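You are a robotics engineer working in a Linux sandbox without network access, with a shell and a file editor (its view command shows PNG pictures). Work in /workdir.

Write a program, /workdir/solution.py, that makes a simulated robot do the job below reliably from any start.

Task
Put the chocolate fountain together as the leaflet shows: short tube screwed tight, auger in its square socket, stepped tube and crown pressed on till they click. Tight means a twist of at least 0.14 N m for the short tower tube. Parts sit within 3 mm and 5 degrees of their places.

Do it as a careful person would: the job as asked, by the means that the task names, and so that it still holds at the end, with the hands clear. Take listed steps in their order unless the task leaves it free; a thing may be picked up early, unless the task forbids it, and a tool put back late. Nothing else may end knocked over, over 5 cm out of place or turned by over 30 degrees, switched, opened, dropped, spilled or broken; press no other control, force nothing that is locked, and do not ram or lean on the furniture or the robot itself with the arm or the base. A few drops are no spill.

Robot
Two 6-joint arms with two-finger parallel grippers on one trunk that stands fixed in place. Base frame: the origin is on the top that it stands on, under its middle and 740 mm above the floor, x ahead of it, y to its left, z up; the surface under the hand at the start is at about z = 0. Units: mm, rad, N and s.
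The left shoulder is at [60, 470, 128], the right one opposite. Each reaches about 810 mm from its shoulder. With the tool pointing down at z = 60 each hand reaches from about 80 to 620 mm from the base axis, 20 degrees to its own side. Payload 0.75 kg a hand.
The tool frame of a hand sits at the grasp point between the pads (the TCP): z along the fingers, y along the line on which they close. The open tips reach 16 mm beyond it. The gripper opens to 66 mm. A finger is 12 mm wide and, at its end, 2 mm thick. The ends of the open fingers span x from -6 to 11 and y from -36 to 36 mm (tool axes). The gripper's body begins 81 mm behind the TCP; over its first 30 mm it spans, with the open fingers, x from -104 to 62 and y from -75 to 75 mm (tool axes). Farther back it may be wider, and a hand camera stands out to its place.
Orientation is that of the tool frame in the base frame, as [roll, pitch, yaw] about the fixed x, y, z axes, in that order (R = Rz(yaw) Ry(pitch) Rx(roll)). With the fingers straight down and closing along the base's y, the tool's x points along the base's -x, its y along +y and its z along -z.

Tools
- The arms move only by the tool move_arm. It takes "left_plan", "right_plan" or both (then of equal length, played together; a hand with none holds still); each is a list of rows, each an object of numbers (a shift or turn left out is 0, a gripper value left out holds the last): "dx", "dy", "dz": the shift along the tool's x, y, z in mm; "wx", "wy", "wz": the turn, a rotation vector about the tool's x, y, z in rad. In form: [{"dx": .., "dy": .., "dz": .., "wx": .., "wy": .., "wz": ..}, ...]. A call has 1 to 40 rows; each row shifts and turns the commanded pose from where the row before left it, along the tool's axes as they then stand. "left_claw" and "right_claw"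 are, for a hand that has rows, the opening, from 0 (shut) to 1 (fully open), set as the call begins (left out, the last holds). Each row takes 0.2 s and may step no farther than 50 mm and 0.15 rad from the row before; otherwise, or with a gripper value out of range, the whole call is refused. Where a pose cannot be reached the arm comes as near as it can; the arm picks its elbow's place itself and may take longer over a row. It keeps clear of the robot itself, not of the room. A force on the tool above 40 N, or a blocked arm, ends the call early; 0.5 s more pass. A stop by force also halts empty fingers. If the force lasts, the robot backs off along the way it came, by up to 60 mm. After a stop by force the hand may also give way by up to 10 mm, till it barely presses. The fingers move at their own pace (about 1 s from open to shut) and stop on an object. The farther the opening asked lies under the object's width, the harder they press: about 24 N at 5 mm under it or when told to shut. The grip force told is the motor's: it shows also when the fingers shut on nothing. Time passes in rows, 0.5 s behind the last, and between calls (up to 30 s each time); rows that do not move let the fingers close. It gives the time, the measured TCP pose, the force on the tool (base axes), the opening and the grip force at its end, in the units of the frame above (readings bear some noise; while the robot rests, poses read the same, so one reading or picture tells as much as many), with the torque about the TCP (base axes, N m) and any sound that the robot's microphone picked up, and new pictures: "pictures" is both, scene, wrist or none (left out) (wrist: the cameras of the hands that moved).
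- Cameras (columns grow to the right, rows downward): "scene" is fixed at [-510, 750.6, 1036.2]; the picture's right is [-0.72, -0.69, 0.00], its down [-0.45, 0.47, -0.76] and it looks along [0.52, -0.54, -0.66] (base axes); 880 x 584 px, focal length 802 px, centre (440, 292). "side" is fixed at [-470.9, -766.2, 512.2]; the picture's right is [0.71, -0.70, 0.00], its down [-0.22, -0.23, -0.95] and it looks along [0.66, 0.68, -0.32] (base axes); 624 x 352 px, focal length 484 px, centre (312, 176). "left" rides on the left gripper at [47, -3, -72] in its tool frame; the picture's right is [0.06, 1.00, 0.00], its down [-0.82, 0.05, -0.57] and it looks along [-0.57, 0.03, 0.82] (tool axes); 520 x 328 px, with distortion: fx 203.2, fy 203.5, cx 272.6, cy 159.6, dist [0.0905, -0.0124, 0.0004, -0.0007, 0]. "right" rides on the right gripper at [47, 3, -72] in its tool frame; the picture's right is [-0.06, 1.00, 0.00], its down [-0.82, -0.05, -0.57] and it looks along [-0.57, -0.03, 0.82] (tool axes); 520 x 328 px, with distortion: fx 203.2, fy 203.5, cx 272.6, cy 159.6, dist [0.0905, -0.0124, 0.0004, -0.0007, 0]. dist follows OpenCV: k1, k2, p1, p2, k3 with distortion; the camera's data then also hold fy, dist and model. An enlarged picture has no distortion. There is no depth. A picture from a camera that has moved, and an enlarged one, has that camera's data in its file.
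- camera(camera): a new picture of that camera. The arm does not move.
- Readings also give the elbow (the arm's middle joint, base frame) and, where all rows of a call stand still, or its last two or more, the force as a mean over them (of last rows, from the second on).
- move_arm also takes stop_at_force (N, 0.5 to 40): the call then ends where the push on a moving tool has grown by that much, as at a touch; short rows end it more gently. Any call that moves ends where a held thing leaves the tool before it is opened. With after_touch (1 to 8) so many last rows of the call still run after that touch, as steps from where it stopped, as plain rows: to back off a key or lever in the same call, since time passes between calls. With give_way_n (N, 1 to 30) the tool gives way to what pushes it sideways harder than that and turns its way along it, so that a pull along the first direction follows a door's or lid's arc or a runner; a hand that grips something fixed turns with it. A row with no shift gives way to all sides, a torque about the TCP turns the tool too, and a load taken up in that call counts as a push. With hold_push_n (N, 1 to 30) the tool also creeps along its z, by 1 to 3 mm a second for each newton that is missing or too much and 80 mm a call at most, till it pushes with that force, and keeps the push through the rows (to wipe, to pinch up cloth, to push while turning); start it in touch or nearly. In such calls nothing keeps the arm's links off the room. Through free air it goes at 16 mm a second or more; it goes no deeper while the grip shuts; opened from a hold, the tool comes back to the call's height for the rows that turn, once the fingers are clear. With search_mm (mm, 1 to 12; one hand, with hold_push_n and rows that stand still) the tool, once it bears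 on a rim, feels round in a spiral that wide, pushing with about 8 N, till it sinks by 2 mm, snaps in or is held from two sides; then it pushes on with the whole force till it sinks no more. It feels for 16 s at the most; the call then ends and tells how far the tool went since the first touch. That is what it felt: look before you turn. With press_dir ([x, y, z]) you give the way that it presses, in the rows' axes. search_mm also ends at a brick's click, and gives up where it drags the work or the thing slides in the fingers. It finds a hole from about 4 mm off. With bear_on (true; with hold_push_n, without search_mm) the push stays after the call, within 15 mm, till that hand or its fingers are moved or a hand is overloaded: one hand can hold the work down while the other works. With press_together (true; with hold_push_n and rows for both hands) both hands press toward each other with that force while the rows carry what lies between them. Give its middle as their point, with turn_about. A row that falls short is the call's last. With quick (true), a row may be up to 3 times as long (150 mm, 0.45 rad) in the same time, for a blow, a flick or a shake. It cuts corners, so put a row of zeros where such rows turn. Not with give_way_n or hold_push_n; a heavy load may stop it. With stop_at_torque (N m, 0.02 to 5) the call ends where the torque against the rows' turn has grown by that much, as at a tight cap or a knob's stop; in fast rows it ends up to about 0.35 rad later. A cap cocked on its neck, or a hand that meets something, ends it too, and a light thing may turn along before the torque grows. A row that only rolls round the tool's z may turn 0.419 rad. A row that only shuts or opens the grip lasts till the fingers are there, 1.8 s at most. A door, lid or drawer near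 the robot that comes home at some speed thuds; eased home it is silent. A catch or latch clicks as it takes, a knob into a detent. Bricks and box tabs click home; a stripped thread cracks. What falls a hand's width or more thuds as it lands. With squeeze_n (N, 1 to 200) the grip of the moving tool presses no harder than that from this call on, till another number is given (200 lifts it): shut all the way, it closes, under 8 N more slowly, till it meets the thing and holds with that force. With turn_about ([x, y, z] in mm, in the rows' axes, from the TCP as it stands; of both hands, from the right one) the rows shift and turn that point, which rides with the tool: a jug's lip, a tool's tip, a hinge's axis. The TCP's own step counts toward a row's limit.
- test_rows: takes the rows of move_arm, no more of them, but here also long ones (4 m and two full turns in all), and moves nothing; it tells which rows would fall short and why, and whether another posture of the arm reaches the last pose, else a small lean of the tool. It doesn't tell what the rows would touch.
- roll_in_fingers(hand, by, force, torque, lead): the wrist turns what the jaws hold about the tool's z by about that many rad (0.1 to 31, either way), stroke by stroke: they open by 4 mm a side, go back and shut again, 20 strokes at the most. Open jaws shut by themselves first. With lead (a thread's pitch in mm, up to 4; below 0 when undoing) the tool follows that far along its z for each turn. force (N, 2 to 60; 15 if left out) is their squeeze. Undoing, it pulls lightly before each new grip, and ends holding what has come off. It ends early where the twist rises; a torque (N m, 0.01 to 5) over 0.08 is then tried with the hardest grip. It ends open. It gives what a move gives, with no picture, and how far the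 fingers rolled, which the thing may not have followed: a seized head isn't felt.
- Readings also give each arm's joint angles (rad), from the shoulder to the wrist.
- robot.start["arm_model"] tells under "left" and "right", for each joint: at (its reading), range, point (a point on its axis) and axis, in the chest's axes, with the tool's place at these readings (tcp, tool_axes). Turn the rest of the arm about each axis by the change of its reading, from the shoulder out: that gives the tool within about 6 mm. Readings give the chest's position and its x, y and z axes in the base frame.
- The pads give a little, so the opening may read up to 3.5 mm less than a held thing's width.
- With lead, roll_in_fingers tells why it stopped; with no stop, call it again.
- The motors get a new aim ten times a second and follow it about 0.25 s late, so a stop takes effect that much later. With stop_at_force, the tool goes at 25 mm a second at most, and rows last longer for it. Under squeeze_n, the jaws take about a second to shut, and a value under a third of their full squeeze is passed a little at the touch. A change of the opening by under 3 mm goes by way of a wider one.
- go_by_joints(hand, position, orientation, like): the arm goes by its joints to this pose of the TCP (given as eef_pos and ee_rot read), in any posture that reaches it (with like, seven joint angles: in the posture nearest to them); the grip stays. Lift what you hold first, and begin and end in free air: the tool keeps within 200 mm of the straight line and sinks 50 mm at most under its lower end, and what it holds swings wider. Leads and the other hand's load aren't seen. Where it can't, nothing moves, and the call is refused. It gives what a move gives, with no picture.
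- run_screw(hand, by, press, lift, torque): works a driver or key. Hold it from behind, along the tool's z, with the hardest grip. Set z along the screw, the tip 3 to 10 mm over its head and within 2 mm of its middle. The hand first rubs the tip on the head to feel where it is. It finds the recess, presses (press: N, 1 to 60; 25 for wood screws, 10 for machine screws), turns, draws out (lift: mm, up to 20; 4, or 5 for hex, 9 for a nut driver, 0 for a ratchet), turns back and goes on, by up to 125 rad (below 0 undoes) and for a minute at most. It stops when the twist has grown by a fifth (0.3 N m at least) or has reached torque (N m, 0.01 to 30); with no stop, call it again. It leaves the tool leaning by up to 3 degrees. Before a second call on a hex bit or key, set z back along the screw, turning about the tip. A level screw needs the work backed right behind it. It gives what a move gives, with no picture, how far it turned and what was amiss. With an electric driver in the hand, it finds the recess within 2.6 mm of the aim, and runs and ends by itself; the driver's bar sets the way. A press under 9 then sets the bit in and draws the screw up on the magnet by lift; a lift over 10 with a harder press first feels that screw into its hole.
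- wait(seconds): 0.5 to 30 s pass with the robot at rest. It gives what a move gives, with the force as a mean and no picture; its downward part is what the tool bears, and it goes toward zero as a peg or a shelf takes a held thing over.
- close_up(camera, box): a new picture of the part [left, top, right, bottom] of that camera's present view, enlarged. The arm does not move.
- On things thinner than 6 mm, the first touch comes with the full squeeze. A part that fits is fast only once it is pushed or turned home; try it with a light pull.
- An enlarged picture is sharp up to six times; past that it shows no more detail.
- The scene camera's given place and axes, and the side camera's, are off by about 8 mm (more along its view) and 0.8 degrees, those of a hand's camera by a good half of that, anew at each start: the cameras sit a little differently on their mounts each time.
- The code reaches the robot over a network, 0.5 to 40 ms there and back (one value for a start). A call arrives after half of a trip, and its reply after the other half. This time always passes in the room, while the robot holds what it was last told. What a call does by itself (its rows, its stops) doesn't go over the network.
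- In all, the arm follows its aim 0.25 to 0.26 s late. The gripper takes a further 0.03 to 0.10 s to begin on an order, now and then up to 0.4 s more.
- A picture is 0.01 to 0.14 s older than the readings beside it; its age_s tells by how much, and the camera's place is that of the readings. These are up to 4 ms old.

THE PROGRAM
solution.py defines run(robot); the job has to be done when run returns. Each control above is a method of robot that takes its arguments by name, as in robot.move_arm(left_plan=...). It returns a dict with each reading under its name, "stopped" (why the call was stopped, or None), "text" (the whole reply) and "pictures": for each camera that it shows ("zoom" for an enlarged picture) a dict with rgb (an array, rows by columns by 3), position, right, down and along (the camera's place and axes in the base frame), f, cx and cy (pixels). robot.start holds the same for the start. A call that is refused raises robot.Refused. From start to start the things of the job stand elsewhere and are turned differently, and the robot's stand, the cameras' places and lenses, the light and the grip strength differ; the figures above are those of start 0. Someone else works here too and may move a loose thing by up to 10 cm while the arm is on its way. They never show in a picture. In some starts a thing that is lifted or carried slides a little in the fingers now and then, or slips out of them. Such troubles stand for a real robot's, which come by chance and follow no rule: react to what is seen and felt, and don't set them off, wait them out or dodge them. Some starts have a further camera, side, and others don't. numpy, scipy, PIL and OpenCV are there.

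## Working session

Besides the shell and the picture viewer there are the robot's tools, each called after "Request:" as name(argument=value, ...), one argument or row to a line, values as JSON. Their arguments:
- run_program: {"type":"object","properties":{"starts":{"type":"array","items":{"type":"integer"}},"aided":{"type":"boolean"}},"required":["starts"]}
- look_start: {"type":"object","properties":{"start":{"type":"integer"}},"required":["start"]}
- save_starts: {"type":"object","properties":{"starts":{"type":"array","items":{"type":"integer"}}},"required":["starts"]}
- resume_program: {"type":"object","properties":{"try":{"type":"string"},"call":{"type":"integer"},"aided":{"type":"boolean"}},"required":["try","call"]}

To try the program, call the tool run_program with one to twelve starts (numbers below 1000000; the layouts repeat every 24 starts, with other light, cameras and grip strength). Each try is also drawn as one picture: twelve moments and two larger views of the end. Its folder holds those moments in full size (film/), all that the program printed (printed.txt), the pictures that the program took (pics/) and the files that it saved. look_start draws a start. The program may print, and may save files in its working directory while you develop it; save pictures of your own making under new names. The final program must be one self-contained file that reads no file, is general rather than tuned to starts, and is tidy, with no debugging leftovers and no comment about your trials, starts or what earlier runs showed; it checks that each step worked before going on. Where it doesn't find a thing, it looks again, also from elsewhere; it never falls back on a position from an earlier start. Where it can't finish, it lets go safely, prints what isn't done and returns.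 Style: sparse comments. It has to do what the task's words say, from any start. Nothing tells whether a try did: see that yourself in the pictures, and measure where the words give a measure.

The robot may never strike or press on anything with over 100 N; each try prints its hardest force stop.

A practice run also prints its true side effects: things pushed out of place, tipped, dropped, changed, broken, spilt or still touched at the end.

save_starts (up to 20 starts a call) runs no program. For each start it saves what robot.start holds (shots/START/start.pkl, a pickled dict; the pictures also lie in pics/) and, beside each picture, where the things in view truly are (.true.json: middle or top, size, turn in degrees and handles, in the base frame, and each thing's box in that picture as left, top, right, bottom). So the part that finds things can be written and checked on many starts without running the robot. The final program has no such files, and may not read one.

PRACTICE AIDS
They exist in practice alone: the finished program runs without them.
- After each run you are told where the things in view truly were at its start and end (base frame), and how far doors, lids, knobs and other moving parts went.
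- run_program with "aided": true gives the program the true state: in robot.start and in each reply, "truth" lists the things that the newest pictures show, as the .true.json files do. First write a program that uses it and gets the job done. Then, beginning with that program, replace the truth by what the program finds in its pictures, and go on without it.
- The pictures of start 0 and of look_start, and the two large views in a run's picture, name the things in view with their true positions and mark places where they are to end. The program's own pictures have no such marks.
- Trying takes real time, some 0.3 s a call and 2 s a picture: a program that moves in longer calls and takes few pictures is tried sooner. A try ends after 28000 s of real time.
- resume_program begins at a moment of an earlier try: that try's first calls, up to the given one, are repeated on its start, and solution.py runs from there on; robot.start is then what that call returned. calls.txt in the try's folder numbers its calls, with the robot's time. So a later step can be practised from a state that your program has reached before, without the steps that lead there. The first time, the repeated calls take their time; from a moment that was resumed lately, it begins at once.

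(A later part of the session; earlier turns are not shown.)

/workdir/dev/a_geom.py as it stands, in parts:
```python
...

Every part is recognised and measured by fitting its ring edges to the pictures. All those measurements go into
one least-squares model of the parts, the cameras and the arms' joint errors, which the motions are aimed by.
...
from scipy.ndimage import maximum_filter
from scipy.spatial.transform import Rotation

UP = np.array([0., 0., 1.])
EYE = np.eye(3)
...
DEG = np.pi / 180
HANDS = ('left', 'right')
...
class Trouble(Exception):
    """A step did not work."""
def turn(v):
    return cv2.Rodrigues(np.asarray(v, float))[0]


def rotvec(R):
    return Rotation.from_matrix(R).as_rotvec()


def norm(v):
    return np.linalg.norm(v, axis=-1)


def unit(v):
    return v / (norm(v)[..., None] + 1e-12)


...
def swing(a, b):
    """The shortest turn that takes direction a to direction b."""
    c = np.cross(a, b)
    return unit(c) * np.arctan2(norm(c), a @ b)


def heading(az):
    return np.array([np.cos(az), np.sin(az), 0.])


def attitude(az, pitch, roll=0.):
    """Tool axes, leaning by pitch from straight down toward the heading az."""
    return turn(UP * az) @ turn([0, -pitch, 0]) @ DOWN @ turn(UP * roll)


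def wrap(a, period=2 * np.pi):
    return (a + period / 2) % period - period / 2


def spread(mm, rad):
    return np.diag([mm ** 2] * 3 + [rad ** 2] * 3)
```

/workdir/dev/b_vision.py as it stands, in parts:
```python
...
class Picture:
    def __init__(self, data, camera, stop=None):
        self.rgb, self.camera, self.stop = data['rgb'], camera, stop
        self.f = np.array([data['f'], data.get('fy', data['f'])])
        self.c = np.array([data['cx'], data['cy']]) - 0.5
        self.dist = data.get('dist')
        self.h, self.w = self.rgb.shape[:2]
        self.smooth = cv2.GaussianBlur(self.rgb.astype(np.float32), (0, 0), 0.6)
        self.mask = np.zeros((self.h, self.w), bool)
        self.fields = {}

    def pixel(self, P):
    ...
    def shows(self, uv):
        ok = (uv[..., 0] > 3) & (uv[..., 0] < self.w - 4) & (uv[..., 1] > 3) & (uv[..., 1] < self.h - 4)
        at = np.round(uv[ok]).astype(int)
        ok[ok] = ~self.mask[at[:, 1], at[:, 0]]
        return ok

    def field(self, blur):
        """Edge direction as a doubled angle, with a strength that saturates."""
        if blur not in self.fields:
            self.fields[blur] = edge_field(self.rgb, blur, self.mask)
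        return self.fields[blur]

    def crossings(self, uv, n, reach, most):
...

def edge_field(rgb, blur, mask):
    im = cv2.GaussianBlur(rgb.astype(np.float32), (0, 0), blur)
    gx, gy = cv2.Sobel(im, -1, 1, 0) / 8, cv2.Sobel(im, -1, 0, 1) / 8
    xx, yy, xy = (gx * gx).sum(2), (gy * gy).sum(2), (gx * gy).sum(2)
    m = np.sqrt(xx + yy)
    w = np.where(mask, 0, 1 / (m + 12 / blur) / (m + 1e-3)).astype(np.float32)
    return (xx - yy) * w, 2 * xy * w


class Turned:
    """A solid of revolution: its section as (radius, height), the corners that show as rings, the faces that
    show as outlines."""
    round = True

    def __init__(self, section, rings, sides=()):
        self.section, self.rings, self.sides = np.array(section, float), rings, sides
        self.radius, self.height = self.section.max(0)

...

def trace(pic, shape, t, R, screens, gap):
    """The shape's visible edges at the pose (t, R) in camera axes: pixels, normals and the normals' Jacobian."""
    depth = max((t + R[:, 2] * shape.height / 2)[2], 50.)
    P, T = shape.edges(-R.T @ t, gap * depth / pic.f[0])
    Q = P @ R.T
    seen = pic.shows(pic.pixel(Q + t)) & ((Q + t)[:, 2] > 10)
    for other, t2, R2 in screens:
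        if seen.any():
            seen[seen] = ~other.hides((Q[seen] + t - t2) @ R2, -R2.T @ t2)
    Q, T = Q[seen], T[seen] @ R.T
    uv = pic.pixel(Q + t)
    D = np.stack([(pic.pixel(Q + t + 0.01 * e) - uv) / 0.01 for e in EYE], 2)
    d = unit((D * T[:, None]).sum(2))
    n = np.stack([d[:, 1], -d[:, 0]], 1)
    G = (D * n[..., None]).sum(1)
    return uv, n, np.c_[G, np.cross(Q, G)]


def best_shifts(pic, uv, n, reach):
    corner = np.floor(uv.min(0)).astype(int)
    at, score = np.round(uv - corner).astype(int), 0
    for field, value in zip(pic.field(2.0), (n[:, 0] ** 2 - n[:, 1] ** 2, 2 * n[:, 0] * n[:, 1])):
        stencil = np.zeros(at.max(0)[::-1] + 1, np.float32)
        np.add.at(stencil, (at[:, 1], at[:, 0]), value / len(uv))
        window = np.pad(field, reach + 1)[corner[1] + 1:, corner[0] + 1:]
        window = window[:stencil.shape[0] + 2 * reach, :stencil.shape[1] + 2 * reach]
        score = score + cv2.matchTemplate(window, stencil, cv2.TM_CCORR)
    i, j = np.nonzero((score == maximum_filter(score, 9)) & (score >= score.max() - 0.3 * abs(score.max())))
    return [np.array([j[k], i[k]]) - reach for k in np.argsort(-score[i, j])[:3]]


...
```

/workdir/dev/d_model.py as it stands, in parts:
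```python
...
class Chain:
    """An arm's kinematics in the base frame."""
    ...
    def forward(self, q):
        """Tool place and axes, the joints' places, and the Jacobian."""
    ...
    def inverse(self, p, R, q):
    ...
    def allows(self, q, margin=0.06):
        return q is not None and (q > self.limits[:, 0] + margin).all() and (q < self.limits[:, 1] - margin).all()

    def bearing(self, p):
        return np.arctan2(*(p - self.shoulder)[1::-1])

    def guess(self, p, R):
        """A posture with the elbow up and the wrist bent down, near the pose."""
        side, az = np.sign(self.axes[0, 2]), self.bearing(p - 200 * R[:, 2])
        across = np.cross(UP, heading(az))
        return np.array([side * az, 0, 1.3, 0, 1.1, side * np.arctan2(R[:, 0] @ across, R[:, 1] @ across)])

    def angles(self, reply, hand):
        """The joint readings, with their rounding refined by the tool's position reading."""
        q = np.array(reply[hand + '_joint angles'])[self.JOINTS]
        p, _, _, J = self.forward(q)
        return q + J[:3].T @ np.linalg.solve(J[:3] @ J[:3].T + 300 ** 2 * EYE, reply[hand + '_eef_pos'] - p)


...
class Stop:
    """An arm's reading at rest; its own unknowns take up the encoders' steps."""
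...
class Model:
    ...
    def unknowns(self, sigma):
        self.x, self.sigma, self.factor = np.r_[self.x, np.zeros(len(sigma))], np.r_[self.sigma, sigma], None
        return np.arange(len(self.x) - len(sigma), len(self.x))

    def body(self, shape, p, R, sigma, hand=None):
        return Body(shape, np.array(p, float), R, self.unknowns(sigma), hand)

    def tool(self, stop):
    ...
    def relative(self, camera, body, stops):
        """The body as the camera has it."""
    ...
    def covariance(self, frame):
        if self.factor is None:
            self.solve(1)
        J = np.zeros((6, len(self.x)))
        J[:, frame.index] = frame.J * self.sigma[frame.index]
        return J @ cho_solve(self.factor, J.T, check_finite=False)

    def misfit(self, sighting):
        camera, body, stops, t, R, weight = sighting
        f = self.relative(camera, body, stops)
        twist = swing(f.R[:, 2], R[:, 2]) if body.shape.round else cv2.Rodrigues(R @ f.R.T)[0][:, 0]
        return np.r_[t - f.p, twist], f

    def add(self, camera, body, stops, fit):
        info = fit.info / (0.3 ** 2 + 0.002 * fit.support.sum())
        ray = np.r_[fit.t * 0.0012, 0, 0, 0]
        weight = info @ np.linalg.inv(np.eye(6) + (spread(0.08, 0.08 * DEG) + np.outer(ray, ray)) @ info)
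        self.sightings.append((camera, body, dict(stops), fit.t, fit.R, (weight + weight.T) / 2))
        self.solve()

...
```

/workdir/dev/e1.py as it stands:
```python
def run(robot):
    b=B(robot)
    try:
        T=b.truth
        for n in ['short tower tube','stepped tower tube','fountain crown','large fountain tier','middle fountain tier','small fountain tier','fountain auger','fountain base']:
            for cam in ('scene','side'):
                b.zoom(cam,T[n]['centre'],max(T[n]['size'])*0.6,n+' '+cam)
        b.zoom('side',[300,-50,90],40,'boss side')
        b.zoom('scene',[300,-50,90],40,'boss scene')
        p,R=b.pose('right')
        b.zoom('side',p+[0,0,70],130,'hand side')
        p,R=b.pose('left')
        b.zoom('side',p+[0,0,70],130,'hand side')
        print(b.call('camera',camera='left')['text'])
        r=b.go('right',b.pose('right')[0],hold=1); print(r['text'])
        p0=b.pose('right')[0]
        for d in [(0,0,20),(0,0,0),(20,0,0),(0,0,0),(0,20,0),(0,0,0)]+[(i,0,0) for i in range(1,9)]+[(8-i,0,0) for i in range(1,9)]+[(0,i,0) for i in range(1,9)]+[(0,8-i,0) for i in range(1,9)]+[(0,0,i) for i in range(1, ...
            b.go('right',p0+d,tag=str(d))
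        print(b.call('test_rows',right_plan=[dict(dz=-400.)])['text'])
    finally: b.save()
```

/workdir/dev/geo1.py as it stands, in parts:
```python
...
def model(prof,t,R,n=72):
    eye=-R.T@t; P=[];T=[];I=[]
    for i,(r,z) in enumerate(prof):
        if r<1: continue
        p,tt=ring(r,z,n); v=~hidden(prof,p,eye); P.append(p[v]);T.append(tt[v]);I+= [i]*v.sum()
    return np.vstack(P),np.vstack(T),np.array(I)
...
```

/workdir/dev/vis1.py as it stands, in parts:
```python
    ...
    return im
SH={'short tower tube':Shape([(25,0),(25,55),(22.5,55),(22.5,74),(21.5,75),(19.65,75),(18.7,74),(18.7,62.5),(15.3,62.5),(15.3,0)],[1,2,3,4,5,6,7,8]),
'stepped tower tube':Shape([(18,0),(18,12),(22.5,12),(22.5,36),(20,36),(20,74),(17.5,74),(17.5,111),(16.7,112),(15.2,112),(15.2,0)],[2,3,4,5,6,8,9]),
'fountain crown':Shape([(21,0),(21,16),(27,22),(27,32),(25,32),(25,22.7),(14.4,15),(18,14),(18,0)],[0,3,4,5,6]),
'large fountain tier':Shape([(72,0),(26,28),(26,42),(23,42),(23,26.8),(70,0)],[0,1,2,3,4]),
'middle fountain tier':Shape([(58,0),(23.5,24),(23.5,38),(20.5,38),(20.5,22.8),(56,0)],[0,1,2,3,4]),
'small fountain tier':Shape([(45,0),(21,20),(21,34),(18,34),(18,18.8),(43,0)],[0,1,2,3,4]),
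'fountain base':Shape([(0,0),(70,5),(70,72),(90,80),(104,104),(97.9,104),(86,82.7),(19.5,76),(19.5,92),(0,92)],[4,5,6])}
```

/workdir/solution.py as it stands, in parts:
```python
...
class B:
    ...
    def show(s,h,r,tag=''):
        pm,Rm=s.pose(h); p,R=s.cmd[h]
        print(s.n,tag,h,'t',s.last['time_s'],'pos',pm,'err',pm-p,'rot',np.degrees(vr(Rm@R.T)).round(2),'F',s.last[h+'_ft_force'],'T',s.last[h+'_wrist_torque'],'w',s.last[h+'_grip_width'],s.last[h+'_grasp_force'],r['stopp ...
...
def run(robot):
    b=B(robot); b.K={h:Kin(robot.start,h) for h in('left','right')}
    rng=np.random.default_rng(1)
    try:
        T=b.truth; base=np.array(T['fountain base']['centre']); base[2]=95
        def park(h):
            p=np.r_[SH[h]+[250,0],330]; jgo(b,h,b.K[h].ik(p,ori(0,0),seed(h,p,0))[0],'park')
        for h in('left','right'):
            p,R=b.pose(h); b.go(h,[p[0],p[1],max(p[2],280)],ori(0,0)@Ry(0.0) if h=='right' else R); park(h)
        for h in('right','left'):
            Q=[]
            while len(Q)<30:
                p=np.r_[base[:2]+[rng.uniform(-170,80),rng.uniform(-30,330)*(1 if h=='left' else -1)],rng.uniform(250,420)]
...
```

View /tmp/m.png

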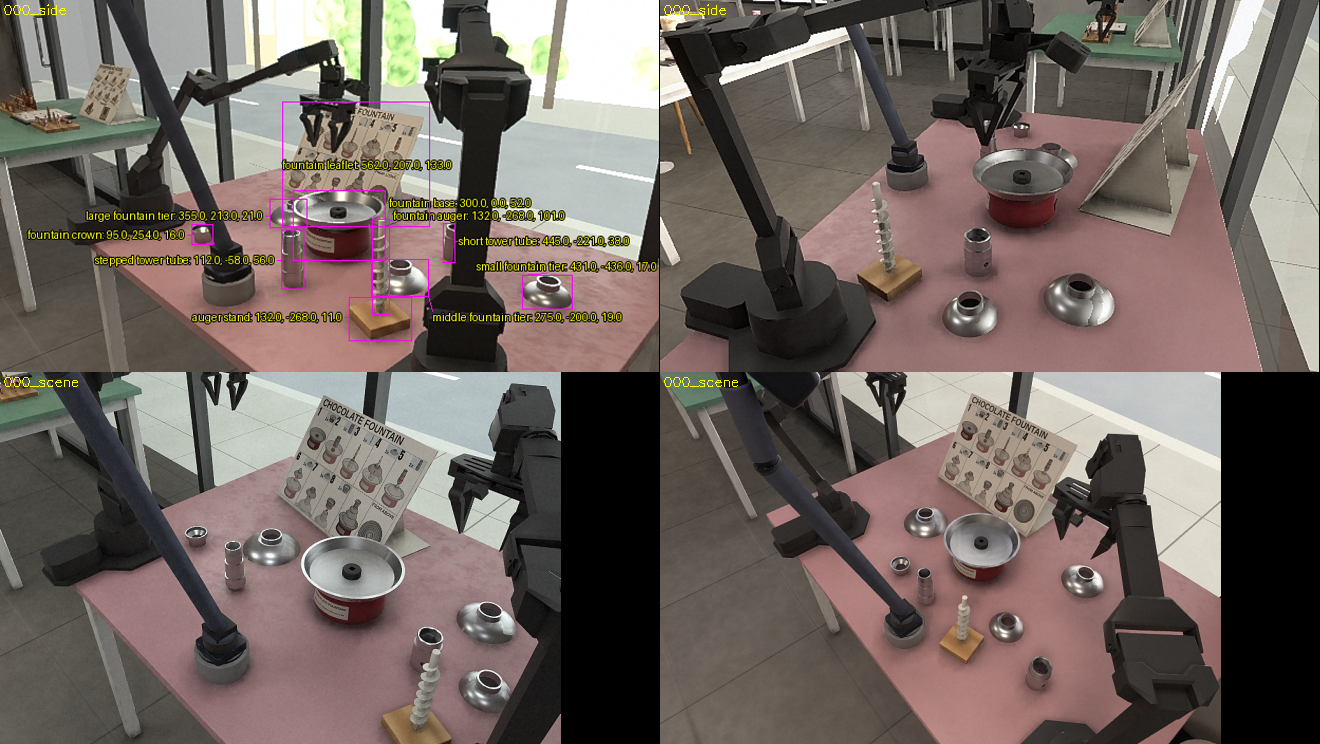

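```bash
cd /workdir/dev; python3 - <<'E'
s=open('b_vision.py').read()
i=s.index('class Turned:'); j=s.index('def trace(')
shapes=s[i:j]; s=s[:i]+s[j:]
s=s.replace('''    def __init__(self, data, camera, stop=None):
        self.rgb, self.camera, self.stop = data['rgb'], camera, stop
''','''    def __init__(self, data):
        self.rgb = data['rgb']
''').replace('''        self.mask = np.zeros((self.h, self.w), bool)
        self.fields = {}
''','').replace('''        ok = (uv[..., 0] > 3) & (uv[..., 0] < self.w - 4) & (uv[..., 1] > 3) & (uv[..., 1] < self.h - 4)
        at = np.round(uv[ok]).astype(int)
        ok[ok] = ~self.mask[at[:, 1], at[:, 0]]
        return ok

    def field(self, blur):
        """Edge direction as a doubled angle, with a strength that saturates."""
        if blur not in self.fields:
            self.fields[blur] = edge_field(self.rgb, blur, self.mask)
        return self.fields[blur]
''','''        return (uv[..., 0] > 3) & (uv[..., 0] < self.w - 4) & (uv[..., 1] > 3) & (uv[..., 1] < self.h - 4)
''').replace('''def edge_field(rgb, blur, mask):
''','''def edge_field(rgb, blur):
    """Edge direction as a doubled angle, with a strength that saturates."""
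''').replace("w = np.where(mask, 0, 1 / (m + 12 / blur) / (m + 1e-3)).astype(np.float32)","w = 1 / (m + 12 / blur) / (m + 1e-3)").replace("pic.field(2.0)","edge_field(pic.rgb, 2.)")
open('b_vision.py','w').write(s)
E
sed -i 's/^from scipy.spatial.transform import Rotation/from scipy.spatial import ConvexHull\nfrom scipy.spatial.transform import Rotation/' a_geom.py
cat > c_shapes.py <<'E'

# ---------------------------------------------------------------- shapes

def ring(r, z, gap, phase=0.):
    n = int(np.clip(2 * np.pi * r / gap, 16, 200))
    a = (np.arange(n) + phase) * 2 * np.pi / n
    return np.stack([r * np.cos(a), r * np.sin(a), z + 0 * a], 1), np.stack([-np.sin(a), np.cos(a), 0 * a], 1)


def line(a, b, gap):
    n = int(np.clip(norm(b - a) / gap, 1, 60))
    return a + np.outer((np.arange(n) + 0.5) / n, b - a), np.tile(unit(b - a), (n, 1))


def box(xs, ys, zs):
    return np.array([(x, y, z) for z in zs for x in xs for y in ys], float)


class Shape:
    round = True

    def edges(self, eye, gap):
        """The edge points that can be seen from eye, and their tangents."""
        P, T = (np.vstack(a) for a in zip((np.zeros((0, 3)),) * 2, *self.curves(eye, gap)))
        seen = ~self.hides(P, eye)
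        return P[seen], T[seen]


class Turned(Shape):
    """A solid of revolution: its section as (radius, height), the corners that show as rings, and the faces
    that show as outlines."""

    def __init__(self, section, rings=(), sides=()):
        self.section, self.rings, self.sides = np.array(section, float), rings, sides
        self.radius, self.height = self.section.max(0)
        self.skin = np.vstack([ring(r, z, 12)[0] for r, z in self.section if r > 0])

    def curves(self, eye, gap):
        for i in self.rings:
            yield ring(*self.section[i], gap, 0.37 * i)
        for i in self.sides:
            a, b = self.section[i], self.section[i + 1]
            dr, dz = unit(b - a)
            c = (dz * a[0] + dr * (eye[2] - a[1])) / (dz * max(np.hypot(*eye[:2]), 1e-6))
            for sign in (-1, 1) if abs(c) < 0.97 else ():
                out = heading(np.arctan2(eye[1], eye[0]) + sign * np.arccos(c))
                yield line((a[0] + 0.02) * out + a[1] * UP, (b[0] + 0.02) * out + b[1] * UP, gap)

    def hides(self, P, eye):
        a, b = self.section, np.roll(self.section, -1, 0)
        far = norm(eye - P)[:, None]
        D = (eye - P) / far
        dr, dz = (b - a).T
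        flat = abs(dz) < 1e-3
        dz = np.where(flat, 1e-3, dz)
        r0, r1 = a[:, 0] + dr / dz * (P[:, 2:] - a[:, 1]), dr / dz * D[:, 2:]
        A = (D[:, :2] ** 2).sum(1)[:, None] - r1 ** 2
        B = (P[:, :2] * D[:, :2]).sum(1)[:, None] - r0 * r1
        disc = B * B - A * ((P[:, :2] ** 2).sum(1)[:, None] - r0 ** 2)
        t = (a[:, 1] - P[:, 2:]) / np.where(abs(D[:, 2:]) < 1e-9, 1e-9, D[:, 2:])
        r = np.hypot(P[:, :1] + t * D[:, :1], P[:, 1:2] + t * D[:, 1:2])
        hit = flat & (t > 0.7) & (t < far) & ((r - a[:, 0]) * (r - b[:, 0]) < 0)
        for sign in (-1, 1):
            t = (sign * np.sqrt(np.maximum(disc, 0)) - B) / np.where(abs(A) < 1e-9, 1e-9, A)
            u = (P[:, 2:] + t * D[:, 2:] - a[:, 1]) / dz
            hit |= ~flat & (disc > 0) & (t > 0.7) & (t < far) & (u >= 0) & (u <= 1)
        return hit.any(1)

    def distance(self, P):
        """How far the points are outside the shape; below zero inside it."""
        a, d = self.section, np.roll(self.section, -1, 0) - self.section
        e = np.stack([np.hypot(P[:, 0], P[:, 1]), P[:, 2]], 1)[:, None] - a
        gap = norm(e - d * np.clip((e * d).sum(2) / (d * d).sum(1), 0, 1)[..., None]).min(1)
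        u = e[..., 1] / np.where(d[:, 1], d[:, 1], 1e-9)
        return np.where(((u >= 0) & (u < 1) & (u * d[:, 0] > e[..., 0])).sum(1) % 2, -gap, gap)


def rod(radius, low, high, rings=(), sides=()):
    return Turned([(0, low), (radius, low), (radius, high), (0, high)], rings, sides)


class Block(Shape):
    """The convex hull of some corners."""
    round = False

    def __init__(self, corners):
        hull = ConvexHull(corners)
        self.planes = np.unique(hull.equations.round(6), axis=0)
        self.radius, self.height = np.hypot(*corners[:, :2].T).max(), corners[:, 2].max()
        on = abs(corners @ self.planes[:, :3].T + self.planes[:, 3]) < 1e-3
        self.lines = [(corners[i], corners[j]) for i in hull.vertices for j in hull.vertices
                      if i < j and (on[i] & on[j]).sum() > 1]
        self.skin = np.vstack([corners] + [line(a, b, 12)[0] for a, b in self.lines])

    def curves(self, eye, gap):
        return [line(a, b, gap) for a, b in self.lines]

    def hides(self, P, eye):
        far = norm(eye - P)[:, None]
        rate = (eye - P) / far @ self.planes[:, :3].T
        t = -(P @ self.planes[:, :3].T + self.planes[:, 3] + 0.01) / np.where(abs(rate) < 1e-9, 1e-9, rate)
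        return np.where(rate < 0, t, 0.7).max(1, initial=0.7) < np.where(rate < 0, far, np.minimum(t, far)).min(1)

    def distance(self, P):
        return (P @ self.planes[:, :3].T + self.planes[:, 3]).max(1)


class Group(Shape):
    """Shapes that share one frame."""

    def __init__(self, *members):
        self.members, self.round = members, all(m.round for m in members)
        self.radius, self.height = max(m.radius for m in members), max(m.height for m in members)
        self.skin = np.vstack([m.skin for m in members])

    def curves(self, eye, gap):
        return [c for m in self.members for c in m.curves(eye, gap)]

    def hides(self, P, eye):
        return np.any([m.hides(P, eye) for m in self.members], 0)

    def distance(self, P):
        return np.min([m.distance(P) for m in self.members], 0)


def tier(rim, collar, neck):
    return Turned([(rim, 0), (collar, neck), (collar, neck + 14), (collar - 3, neck + 14), (collar - 3, neck - 1.2),
                   (rim - 2, 0)], rings=range(5))


SHAPES = {
    'base': Turned([(0, 0), (70, 5), (70, 72), (90, 80), (104, 104), (97.9, 104), (86, 82.7), (19.5, 76), (19.5, 92),
                    (0, 92)], rings=(4, 5, 6)),
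    'large tier': tier(72, 26, 28),
    'middle tier': tier(58, 23.5, 24),
    'small tier': tier(45, 21, 20),
    'crown': Turned([(21, 0), (21, 16), (27, 22), (27, 32), (25, 32), (25, 22.7), (14.4, 15), (18, 14), (18, 0)],
                    rings=(0, 3, 4, 5, 6)),
    'short tube': Turned([(25, 0), (25, 55), (22.5, 55), (22.5, 74), (21.5, 75), (19.65, 75), (18.7, 74),
                          (18.7, 62.5), (15.3, 62.5), (15.3, 0)], rings=range(1, 9)),
    'stepped tube': Turned([(18, 0), (18, 12), (22.5, 12), (22.5, 36), (20, 36), (20, 74), (17.5, 74), (17.5, 111),
                            (16.7, 112), (15.2, 112), (15.2, 0)], rings=(2, 3, 4, 5, 6, 8, 9)),
    'stand': Block(box((-40, 40), (-40, 40), (0, 21))),
    'auger': rod(12.5, 0, 191),
}

# The robot's own bulk: in tool axes, and for the left finger with the jaws shut.
GRIPPER = Group(Block(box((-25, 25), (-60, 60), (-81, -112))), Block(box((-25, 25), (-35, 35), (-112, -200))),
                Block(box((25, 62), (-22, 22), (-76, -100))), Block(box((-104, -25), (-24, 24), (-81, -140))))
FINGERS = [Block(np.r_[box((-4, 9), (0, 2 * s), (16,)), box((-20, 20), (0, 40 * s), (-81,))]) for s in (1, -1)]
UPPER_ARM, FOREARM = rod(30, 0, 306), rod(32, 0, 300)
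ARM_FOOT = Turned([(0, 0), (115, 0), (115, 22), (75, 22), (75, 80), (50, 80), (50, 150), (0, 150)])
MAST_FOOT, MAST = rod(47, 0, 85), rod(30, 40, 800)

E
cat > e_arm.py <<'E'

# ---------------------------------------------------------------- moving an arm

def along(a, b):
    """A frame at a whose z points to b."""
    return a, turn(swing(UP, unit(b - a)))


class Arm:
    SLACK = np.array([4.5, 7.5, 7, 4.5, 3, 5.5]) / 1000
    SAG = np.array([0, -4, -3, 0, -4.5, 0]) / 1000

    def __init__(self, cell, hand):
        self.cell, self.hand, self.model, self.chain = cell, hand, cell.model, cell.model.chains[hand]
        self.lag, self.stop, self.anchor, self.held = np.zeros(6), Stop(hand, None), None, None

    def read(self, reply):
        self.q = self.chain.angles(reply, self.hand)
        self.width, self.grip = reply[self.hand + '_grip_width'], reply[self.hand + '_grasp_force']
        self.force = np.array(reply[self.hand + '_ft_force'])
        near = self.anchor is not None and abs(self.q - self.anchor).max() < 0.35
        self.stop = Stop(self.hand, self.q, self.stop.index if near else None)

    def fix(self):
        """The present stop, with unknowns for what the arm's model misses round this posture."""
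        if self.stop.index is None:
            self.stop.index, self.anchor = self.model.unknowns([.0006] * 3 + [.001] * 3), self.q
        return self.stop

    def errors(self):
        x = self.model.x[self.model.errors[self.hand]]
        return x[:6] + (0 if self.stop.index is None else self.model.x[self.stop.index]), x[6:]

    def pose(self, q=None):
        """Where the tool truly is at these readings, with the joints' places."""
        dq, dp = self.errors()
        p, R, points, _ = self.chain.forward((self.q if q is None else q) + dq)
        return p + dp, R, points + dp

    def posture(self, p, R, near=None):
        """The readings at which the tool truly has this pose, or None."""
        dq, dp = self.errors()
        q = self.chain.inverse(p - dp, R, self.chain.guess(p, R) if near is None else near + dq)
        if q is not None and near is None:
            q[5] = wrap(q[5])
        return q - dq if q is not None and self.chain.allows(q - dq) else None

    def solids(self, q=None, width=None):
        """The arm's bulk as (shape, place, axes), from the fingers inward."""
        p, R, points = self.pose(q)
        half = R[:, 1] * (self.width if width is None else width) / 2
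        return [(FINGERS[0], p + half, R), (FINGERS[1], p - half, R), (GRIPPER, p, R),
                (FOREARM, *along(points[2], points[4])), (UPPER_ARM, *along(points[1], points[2]))]

    def sweep(self, a, b, mm=40., rad=0.13):
        """Postures that lead from a to b by the joints, a row apart."""
        J = [self.chain.forward(a + (b - a) * u)[3] @ (b - a) for u in (0, .5, 1)]
        n = int(np.ceil(max(max(norm(v[:3]) / mm, norm(v[3:]) / rad) for v in J) + 1e-6))
        return [a + (b - a) * (i + 1) / n for i in range(n)]

    def straight(self, p, R, mm=15., q=None):
        """Postures that lead the tool straight to this pose."""
        path = [self.q if q is None else q]
        p0, R0, _ = self.pose(path[0])
        w = rotvec(R @ R0.T)
        n = int(np.ceil(max(norm(p - p0) / mm, norm(w) / 0.08, 1e-6)))
        for i in range(1, n + 1):
            path.append(self.posture(p0 + (p - p0) * i / n, turn(w * i / n) @ R0, path[-1]))
            if path[-1] is None or abs(path[-1] - path[-2]).max() > 0.5:
                return None
        return path[1:]

    def rows(self, path):
        """Rows along the path. Each joint is led by its friction's slack, on the side to which it moves."""
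        rows, last, lag = [], self.q, self.lag
        p0, R0 = self.chain.forward(last + lag + self.SAG)[:2]
        for q in path:
            way = np.sign(q - last) * (abs(q - last) > 3e-4)
            lag = np.where(way * lag < self.SLACK * abs(way), way * self.SLACK, lag)
            p, R = self.chain.forward(q + lag + self.SAG)[:2]
            d, w = R0.T @ (p - p0), rotvec(R0.T @ R)
            n = int(np.ceil(max(norm(d) / 49, norm(w) / 0.148, 1e-6)))
            for i in range(n):
                step = np.r_[turn(-w * i / n) @ d, w] / n
                rows.append(dict(zip(('dx', 'dy', 'dz', 'wx', 'wy', 'wz'), step.tolist())))
            last, p0, R0 = q, p, R
        return rows, lag

    def drive(self, path, **options):
        """Runs the path and returns the last reply."""
        for i in range(0, len(path), 30):
            piece = path[i:i + 30]
            (rows, lag), before = self.rows(piece), piece[-2] if len(piece) > 1 else self.q
            reply = self.call(rows + [{'dx': 0.}], **options)
            moved = (abs(self.q - before) > 0.002) & ((self.q - before) * lag > 0)
            self.lag = np.where(moved, np.sign(lag) * self.SLACK,
                                np.clip(lag + piece[-1] - self.q, -1.6 * self.SLACK, 1.6 * self.SLACK))
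            if reply['stopped']:
                self.lag = np.zeros(6)
                break
        return reply

    def call(self, rows, claw=None, **options):
        if claw is not None:
            options[self.hand + '_claw'] = float(np.clip(claw / 66, 0, 1))
        return self.cell.call('move_arm', **{self.hand + '_plan': rows}, **options)

    def slide(self, p, R, mm=15., **options):
        path = self.straight(p, R, mm)
        if path is None:
            raise Trouble(f'the {self.hand} arm does not reach {p.round()}')
        return self.drive(path, **options)

    def settle(self, p, R, within=0.3, tries=4):
        for _ in range(tries):
            at, axes, _ = self.pose()
            if norm(at - p) < within and norm(rotvec(axes @ R.T)) < within * DEG:
                break
            self.slide(p, R)

E
cat > f_cell.py <<'E'

# ---------------------------------------------------------------- the work cell: seeing, and moving clear of things

class Cell:
    def __init__(self, robot):
        self.robot, self.model, self.parts = robot, Model(robot.start), {}
        self.lenses = {name: Picture(d) for name, d in robot.start['pictures'].items()}
        self.fixed = [name for name in self.lenses if name not in HANDS]
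        self.arms = {hand: Arm(self, hand) for hand in HANDS}
        for arm in self.arms.values():
            arm.read(robot.start)
        self.fixtures = [(MAST_FOOT, np.zeros(3), EYE), (MAST, *along(np.zeros(3), np.array([-.42, 0, 1])))]
        self.fixtures += [(ARM_FOOT, arm.chain.shoulder * [1, 1, 0], EYE) for arm in self.arms.values()]

    def call(self, name, **options):
        reply = getattr(self.robot, name)(**options)
        for hand, arm in self.arms.items():
            if hand + '_eef_pos' in reply:
                arm.read(reply)
        return reply

    def stops(self):
        return {hand: arm.stop for hand, arm in self.arms.items()}

    def frame(self, body):
        return self.model.frame(body, self.stops())

    def solids(self, without=()):
        frames = [(b.shape, self.frame(b)) for b in self.parts.values() if b not in without]
        return self.fixtures + [(shape, f.p, f.R) for shape, f in frames]

    def screens(self, camera, body):
        """All that may hide the body, in the camera's axes."""
        c = self.frame(self.model.cameras[camera])
        solids = self.solids([body])
        for hand, arm in self.arms.items():
            solids = solids + arm.solids()[:2 if hand == camera else None]
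        return [(shape, c.R.T @ (p - c.p), c.R.T @ R) for shape, p, R in solids]

    def look(self, camera, body, least=0.3):
        """Measures the body in a close-up; the fit, or None where it does not show."""
        for hand in {camera, body.hand} & set(HANDS):
            self.arms[hand].fix()
        lens, screens = self.lenses[camera], self.screens(camera, body)
        f = self.model.relative(camera, body, self.stops())
        cov = self.model.covariance(f) + spread(0.3, 0.2 * DEG)
        uv, _, J = trace(lens, body.shape, f.p, f.R, screens, 1)
        if len(uv) < 25:
            return None
        size = np.array([lens.w, lens.h])
        half = np.maximum(np.ptp(uv, axis=0) / 2 + 2.5 * np.sqrt(((J @ cov) * J).sum(1).max()) + 3, size / 12)
        middle = np.clip((uv.min(0) + uv.max(0)) / 2, size / 12, size - size / 12)
        corners = np.r_[np.maximum(middle - half, 0), np.minimum(middle + half, size)]
        pic = Picture(self.robot.close_up(camera=camera, box=corners.round().astype(int).tolist())['pictures']['zoom'])
        fit = fit_shape(pic, body.shape, f.p, f.R, cov, screens)
        if fit is None or fit.quality < least:
            return None
        self.model.add(camera, body, self.stops(), fit)
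        return fit

    def clearance(self, arm, q, solids, width=None, load=None):
        """The least gap between the solids or the table and the arm, with a load (shape, place, axes) in its tool."""
        own = arm.solids(q, width)
        if load:
            _, p, R = own[2]
            own.append((load[0], p + R @ load[1], R @ load[2]))
        skin = np.vstack([shape.skin @ R.T + p for shape, p, R in own if shape not in (FOREARM, UPPER_ARM)])
        links = np.vstack([p + np.outer(np.linspace(low, shape.height, 8), R[:, 2])
                           for (shape, p, R), low in zip(own[3:5], (0, 150))])
        P, thick = np.vstack([skin, links]), np.r_[np.zeros(len(skin)), np.full(len(links), FOREARM.radius)]
        least = (P[:, 2] - thick).min()
        for shape, p, R in solids:
            local = (P - p) @ R
            near = (np.hypot(local[:, 0], local[:, 1]) - thick < shape.radius + 60) & (local[:, 2] < shape.height + 90)
            if near.any():
                least = min(least, (shape.distance(local[near]) - thick[near]).min())
        return least

    def other(self, arm):
        return self.arms[HANDS[arm.hand == 'left']]

    def route(self, arm, goal, margin=20):
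        """A path by the joints to the posture that keeps clear of everything, or None."""
        solids = self.solids([arm.held]) + self.other(arm).solids()
        load = arm.held and (arm.held.shape, *self.model.local(arm.held))

        def gap(q):
            return self.clearance(arm, q, solids, load=load)

        def raised(q, by):
            return np.clip(q + by * np.array([0, -1, 0, 0, 1, 0]), *(arm.chain.limits.T + [[0.07], [-0.07]]))

        need = min(margin, gap(arm.q) - 1, gap(goal) - 1)
        ways = [[raised(arm.q, a), raised(goal, b)] for a in (0, .15, .35, .6) for b in (0, .15, .35, .6)]
        ways += [[raised(arm.q, a), via, raised(goal, a)] for a in (0, .3) for via in self.vias(arm, goal)]
        ways = [[arm.q, *way, goal] for way in ways]
        for way in sorted(ways, key=lambda way: norm(np.diff(way, axis=0)).sum()):
            path = [q for a, b in zip(way, way[1:]) if norm(b - a) > 1e-6 for q in arm.sweep(a, b)] or [goal]
            if all(gap(q) > need for q in path[::-1]):
                return path
        return None

    def vias(self, arm, goal):
        mid = (arm.q + goal) / 2
        return [np.array([q1, q2, 1.2, mid[3], 1.3, mid[5]]) for q1 in (arm.q[0], mid[0], goal[0]) for q2 in (-.5, -.1)]

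    def travel(self, arm, goal, **options):
        path = self.route(arm, goal)
        if path is None:
            raise Trouble(f'the {arm.hand} arm has no clear way')
        reply = arm.drive(path, **options)
        if reply['stopped']:
            raise Trouble(f'the {arm.hand} arm was stopped: {reply["stopped"]}')

    def aim(self, arm, eye, target, spin=0.):
        """The posture that puts the hand's camera at eye, with the target in the free part of its picture."""
        p, R = self.model.local(self.model.cameras[arm.hand])
        sight = R @ unit(np.array([0, -0.2, 1]))
        axes = attitude(arm.chain.bearing(eye), 0, spin)
        axes = turn(swing(axes @ sight, unit(target - eye))) @ axes
        return arm.posture(eye - axes @ p, axes)

E
cat > dbg.py <<'E'

# ---- development only
import pickle, time, os
np.set_printoptions(precision=2, suppress=True, linewidth=170)
SHOTS = []
_fit_shape = fit_shape
def fit_shape(pic, shape, t0, R0, cov, screens=()):
    t = time.process_time()
    fit = _fit_shape(pic, shape, t0, R0, cov, screens)
    SHOTS.append(dict(pic=pic, t0=t0, R0=R0, cov=cov, fit=fit, dt=time.process_time() - t, screens=screens, shape=shape))
    return fit
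def overlay(pic, fit, scale=1.5):
    im = cv2.resize(pic.rgb[:, :, ::-1], None, fx=scale, fy=scale, interpolation=cv2.INTER_CUBIC)
    if fit is not None:
        for (u, v), q in zip(fit.uv, fit.support):
            cv2.circle(im, (int(round(((u + .5) * scale - .5) * 16)), int(round(((v + .5) * scale - .5) * 16))), 14, (0, 255, 0) if q > .2 else (255, 0, 255), -1, cv2.LINE_AA, 4)
    return im
RECORD = []
_look = Cell.look
def look(self, camera, body, *a, **k):
    n = len(SHOTS)
    name = ([m for m, s in SHAPES.items() if s is body.shape] + ['?'])[0]
    fit = _look(self, camera, body, *a, **k)
    if len(SHOTS) > n:
        s = SHOTS.pop(); f = s['fit']; i = len(RECORD)
        os.makedirs('fits', exist_ok=True)
        cv2.imwrite(f'fits/{i:03d}_{camera}_{name.replace(" ", "")}.jpg', overlay(s['pic'], f), [1, 88])
        c = self.frame(self.model.cameras[camera]); b = self.frame(body); pic = s['pic']
        RECORD.append(dict(camera=camera, name=name, hand=body.hand, data=dict(rgb=pic.rgb, f=pic.f[0], cx=pic.c[0] + .5, cy=pic.c[1] + .5), t0=s['t0'], R0=s['R0'], cov=s['cov'], cam=(c.p, c.R), body=(b.p, b.R), ok=fit is not None,
                           fit=f and (f.t, f.R, f.quality), arms={h: (a.q, a.width, a.pose()[:2]) for h, a in self.arms.items()},
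                           screens=[(SOLID_NAMES.get(id(sh)), p, R) for sh, p, R in s['screens']]))
        msg = f'  look {i} {camera} {name}{"*" if body.hand else ""} d={norm(s["t0"]):.0f} f={pic.f[0]:.0f} {s["dt"]:.1f}s'
        if f is not None:
            msg += f' q={f.quality:.2f} n={len(f.uv)} moved {f.t - s["t0"]} {np.degrees(norm(swing(f.R[:, 2], s["R0"][:, 2]))):.2f}deg'
        if fit is not None:
            e, _ = self.model.misfit(self.model.sightings[-1]); msg += f' left {e[:3]} chi {e @ self.model.sightings[-1][-1] @ e:.1f}'
        else: msg += ' REJECTED'
        print(msg)
    else: print(f'  look {camera} {name}: not in view')
    return fit
Cell.look = look
SOLID_NAMES = {id(s): f'SHAPES[{n!r}]' for n, s in SHAPES.items()}
for n in ('FINGERS[0]', 'FINGERS[1]', 'GRIPPER', 'FOREARM', 'UPPER_ARM', 'ARM_FOOT', 'MAST', 'MAST_FOOT'): SOLID_NAMES[id(eval(n))] = n
_drive = Arm.drive
def drive(self, path, **k):
    q0 = self.q; r = _drive(self, path, **k); p, R, _ = self.pose(); p1, R1, _ = self.pose(path[-1])
    print(f'  t={r["time_s"]:.1f} {self.hand} {len(path)} rows -> {p} err {p - p1} rot {np.degrees(rotvec(R @ R1.T))} dq {(1000 * (self.q - path[-1])).round(1)} F {self.force} w {self.width} g {self.grip} {r["stopped"] or ""}')
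    return r
Arm.drive = drive
_call = Cell.call
NCALL = [0]
def call(self, name, **k):
    r = _call(self, name, **k)
    extra = [l for l in r['text'].split('\n') if not l.startswith(('time_s', 'left_', 'right_', 'chest'))]
    if extra: print('    >', name, {a: b for a, b in k.items() if 'plan' not in a}, ' | '.join(extra)[:400], {a: b for a, b in r.items() if not a.startswith(('time_s', 'left_', 'right_', 'chest', 'text', 'pictures', 'truth', 'stopped'))})
    return r
Cell.call = call
def snap(cell, camera, P=None, rad=None, tag=''):
    c = cell.frame(cell.model.cameras[camera]); lens = cell.lenses[camera]
    if P is None: d = cell.robot.camera(camera=camera)['pictures'][camera]
    else:
        t = c.R.T @ (P - c.p); uv = lens.pixel(t); size = np.array([lens.w, lens.h]); half = np.maximum(lens.f[0] * rad / t[2], size / 12)
        try: d = cell.robot.close_up(camera=camera, box=np.r_[np.maximum(uv - half, 0), np.minimum(uv + half, size)].round().astype(int).tolist())['pictures']['zoom']
        except cell.robot.Refused as e: print('refused', tag, e); return
    os.makedirs('snaps', exist_ok=True); cv2.imwrite(f'snaps/{len(RECORD):03d}_{tag}.png', d['rgb'][..., ::-1])
    RECORD.append(dict(camera=camera, name=tag, snap=True, data=d, cam=(c.p, c.R), arms={h: (a.q, a.width, a.pose()[:2]) for h, a in cell.arms.items()}, parts={n: (cell.frame(b).p, cell.frame(b).R) for n, b in cell.parts.items()}))
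def save_record(cell):
    pickle.dump(dict(record=RECORD, x=cell.model.x, cams={n: cell.model.local(b) for n, b in cell.model.cameras.items()}, parts={n: (cell.frame(b).p, cell.frame(b).R) for n, b in cell.parts.items()}), open('record.pkl', 'wb'))
    for h in HANDS:
        x = cell.model.x[cell.model.errors[h]]; print(h, 'dq', np.degrees(x[:6]), 'dp', x[6:], 'cam', cell.model.local(cell.model.cameras[h])[0], np.degrees(cell.model.x[cell.model.cameras[h].index[3:]]))
    print('cpu', time.process_time())
TRUE = {'base': 'fountain base', 'large tier': 'large fountain tier', 'middle tier': 'middle fountain tier', 'small tier': 'small fountain tier', 'crown': 'fountain crown', 'short tube': 'short tower tube', 'stepped tube': 'stepped tower tube', 'stand': 'auger stand', 'auger': 'fountain auger'}

E
cat > x3.py <<'E'

def calibrate(cell, arm):
    base = cell.parts['base']
    target = cell.frame(base).p + 100 * UP
    az = arm.chain.bearing(target)
    for k, (back, side, z, spin) in enumerate([(150, 0, 420, 0), (60, 90, 380, -1.3), (220, 120, 400, -2.6), (300, -40, 330, -0.3), (330, 0, 480, 0.6), (90, -100, 400, 1.4), (200, -130, 390, 2.6), (130, 0, 330, 0)]):
        eye = target * [1, 1, 0] - back * heading(az) + side * heading(az + np.pi / 2) + z * UP
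        q = cell.aim(arm, eye, target, spin)
        if q is None: print('no posture', k); continue
        print('view', k, q, 'tcp', arm.pose(q)[0])
        cell.travel(arm, q)
        cell.look(arm.hand, base)
        if k == 0: cell.look(arm.hand, base)
        snap(cell, arm.hand, tag='wide')
def park(cell, arm):
    cell.travel(arm, arm.posture(arm.chain.shoulder + [230, 0, 230], attitude(0, 0.3)))
def view(cell, arm, eye, target, rad, tag, spin=0):
    q = cell.aim(arm, np.array(eye, float), np.array(target, float), spin)
    if q is None: print('no posture', tag); return
    gap = cell.clearance(arm, q, cell.solids([arm.held]) + cell.other(arm).solids())
    if gap < 12: print('too near', tag, gap); return
    cell.travel(arm, q); snap(cell, arm.hand, np.array(target, float), rad, tag); return True
def run(robot):
    cell = Cell(robot); L, R = cell.arms['left'], cell.arms['right']
    try:
        T = {t['name']: t for t in robot.start['truth']}
        for n, tn in TRUE.items():
            t = T[tn]; cell.parts[n] = cell.model.body(SHAPES[n], [*t['centre'][:2], t['foot_top_z'][0]], turn(UP * t['yaw'] * DEG * (n in('stand', 'auger'))), [1, 1, .1, .001, .001, .02])
        for a in (L, R):
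            p, Rr, _ = a.pose(); a.slide(p + UP * max(1, 290 - p[2]), Rr); park(cell, a)
        base = cell.parts['base']
        for c in cell.fixed: cell.look(c, base); snap(cell, c, tag='fixed')
        for a in (L, R):
            calibrate(cell, a)
            for n, b in cell.parts.items():
                if n not in ('base', 'auger'): cell.look(a.hand, b)
            park(cell, a)
        B = cell.frame(base).p; az = R.chain.bearing(B)
        for back, side, z in ((30, 0, 260), (90, 0, 230), (130, 60, 200), (200, 0, 170), (200, -100, 175)):
            if view(cell, R, B - back * heading(az) + side * heading(az + np.pi / 2) + z * UP, B + 86 * UP, 24, 'boss'): cell.look('right', base)
        A = cell.frame(cell.parts['auger']).p
        for eye in ([330, -330, 200], [300, -400, 130], [260, -130, 290], [250, -300, 300]):
            if view(cell, R, eye, A + 95 * UP, 110, 'auger'):
                snap(cell, 'right', A + 20 * UP, 30, 'augerlow'); snap(cell, 'right', A + 160 * UP, 35, 'augertop'); cell.look('right', cell.parts['stand'])
        park(cell, R)
        for pitch, roll in ((0, 0), (0, 1.57), (1.2, 0)):
            P = np.array([280., 60, 260]); cell.travel(L, L.posture(P, attitude(-1.3, pitch, roll)))
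            for eye in ([300, -200, 300], [160, -160, 260]):
                if view(cell, R, eye, P - 25 * L.pose()[1][:, 2], 70, 'finger'): snap(cell, 'right', P - 80 * L.pose()[1][:, 2], 130, 'gripper')
            park(cell, R)
        for w in (66, 45, 20, 0):
            L.call([{'dx': 0.}] * 6, claw=w); snap(cell, 'left', tag='own'); snap(cell, 'left', L.pose()[0], 45, 'ownz'); print(w, L.width, L.grip)
    finally: save_record(cell)
E
cat > build.sh <<'E'
#!/bin/bash
cd /workdir/dev; cat a_geom.py b_vision.py c_shapes.py d_model.py e_arm.py f_cell.py "$@" > ../solution.py; python3 -c "import sys; sys.path.insert(0,'/workdir'); sys.dont_write_bytecode=True; import solution"
E
chmod +x build.sh; ./build.sh dbg.py x3.py
cat > fake.py <<'E'
import pickle, sys, numpy as np
sys.path.insert(0,'/workdir'); sys.dont_write_bytecode=True
import solution as S
class Fake:
    class Refused(Exception): pass
    def __init__(s,n):
        s.start=pickle.load(open(f'/workdir/runs/004_start{n}/log.pkl','rb'))['start']; s.ch={h:S.Chain(s.start,h) for h in S.HANDS}
        s.q={h:s.ch[h].angles(s.start,h) for h in S.HANDS}; s.state={k:v for k,v in s.start.items() if k not in('pictures',)}
    def move_arm(s,**k):
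        for h in S.HANDS:
            for r in k.get(h+'_plan',[]):
                assert len(k[h+'_plan'])<=40
                p,R=s.ch[h].forward(s.q[h])[:2]; d=np.array([r.get(a,0) for a in('dx','dy','dz')]); w=np.array([r.get(a,0) for a in('wx','wy','wz')])
                assert S.norm(d)<=50 and S.norm(w)<=.15
                s.q[h]=s.ch[h].inverse(p+R@d,R@S.turn(w),s.q[h])
            s.state[h+'_joint angles']=np.insert(s.q[h],2,0); s.state[h+'_eef_pos']=s.ch[h].forward(s.q[h])[0]
        return s.state
    def camera(s,camera): return dict(pictures={camera:s.start['pictures'][camera]})
    def close_up(s,camera,box): return dict(pictures={'zoom':s.start['pictures'][camera]})
if __name__=='__main__':
    S.Cell.look=lambda *a,**k:None
    S.run(Fake(0))
E
mkdir -p /tmp/f; cd /tmp/f; time python3 /workdir/dev/fake.py 2>&1 | cut -c1-150 | tail -90
```

```text
left dq [0. 0. 0. 0. 0. 0.] dp [0. 0. 0.] cam [ 47.56  -2.36 -70.44] [0. 0. 0.]
right dq [0. 0. 0. 0. 0. 0.] dp [0. 0. 0.] cam [ 47.84   3.06 -71.68] [0. 0. 0.]
cpu 2.129536972
Traceback (most recent call last):
  File "/workdir/dev/fake.py", line 22, in <module>
    S.run(Fake(0))
    ~~~~~^^^^^^^^^
  File "/workdir/solution.py", line 873, in run
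    p, Rr, _ = a.pose(); a.slide(p + UP * max(1, 290 - p[2]), Rr); park(cell, a)
                         ~~~~~~~^^^^^^^^^^^^^^^^^^^^^^^^^^^^^^^^^
  File "/workdir/solution.py", line 639, in slide
    raise Trouble(f'the {self.hand} arm does not reach {p.round()}')
solution.Trouble: the left arm does not reach [287.  27. 290.]
real	0m2.053s
user	0m1.046s
sys	0m1.213s
```

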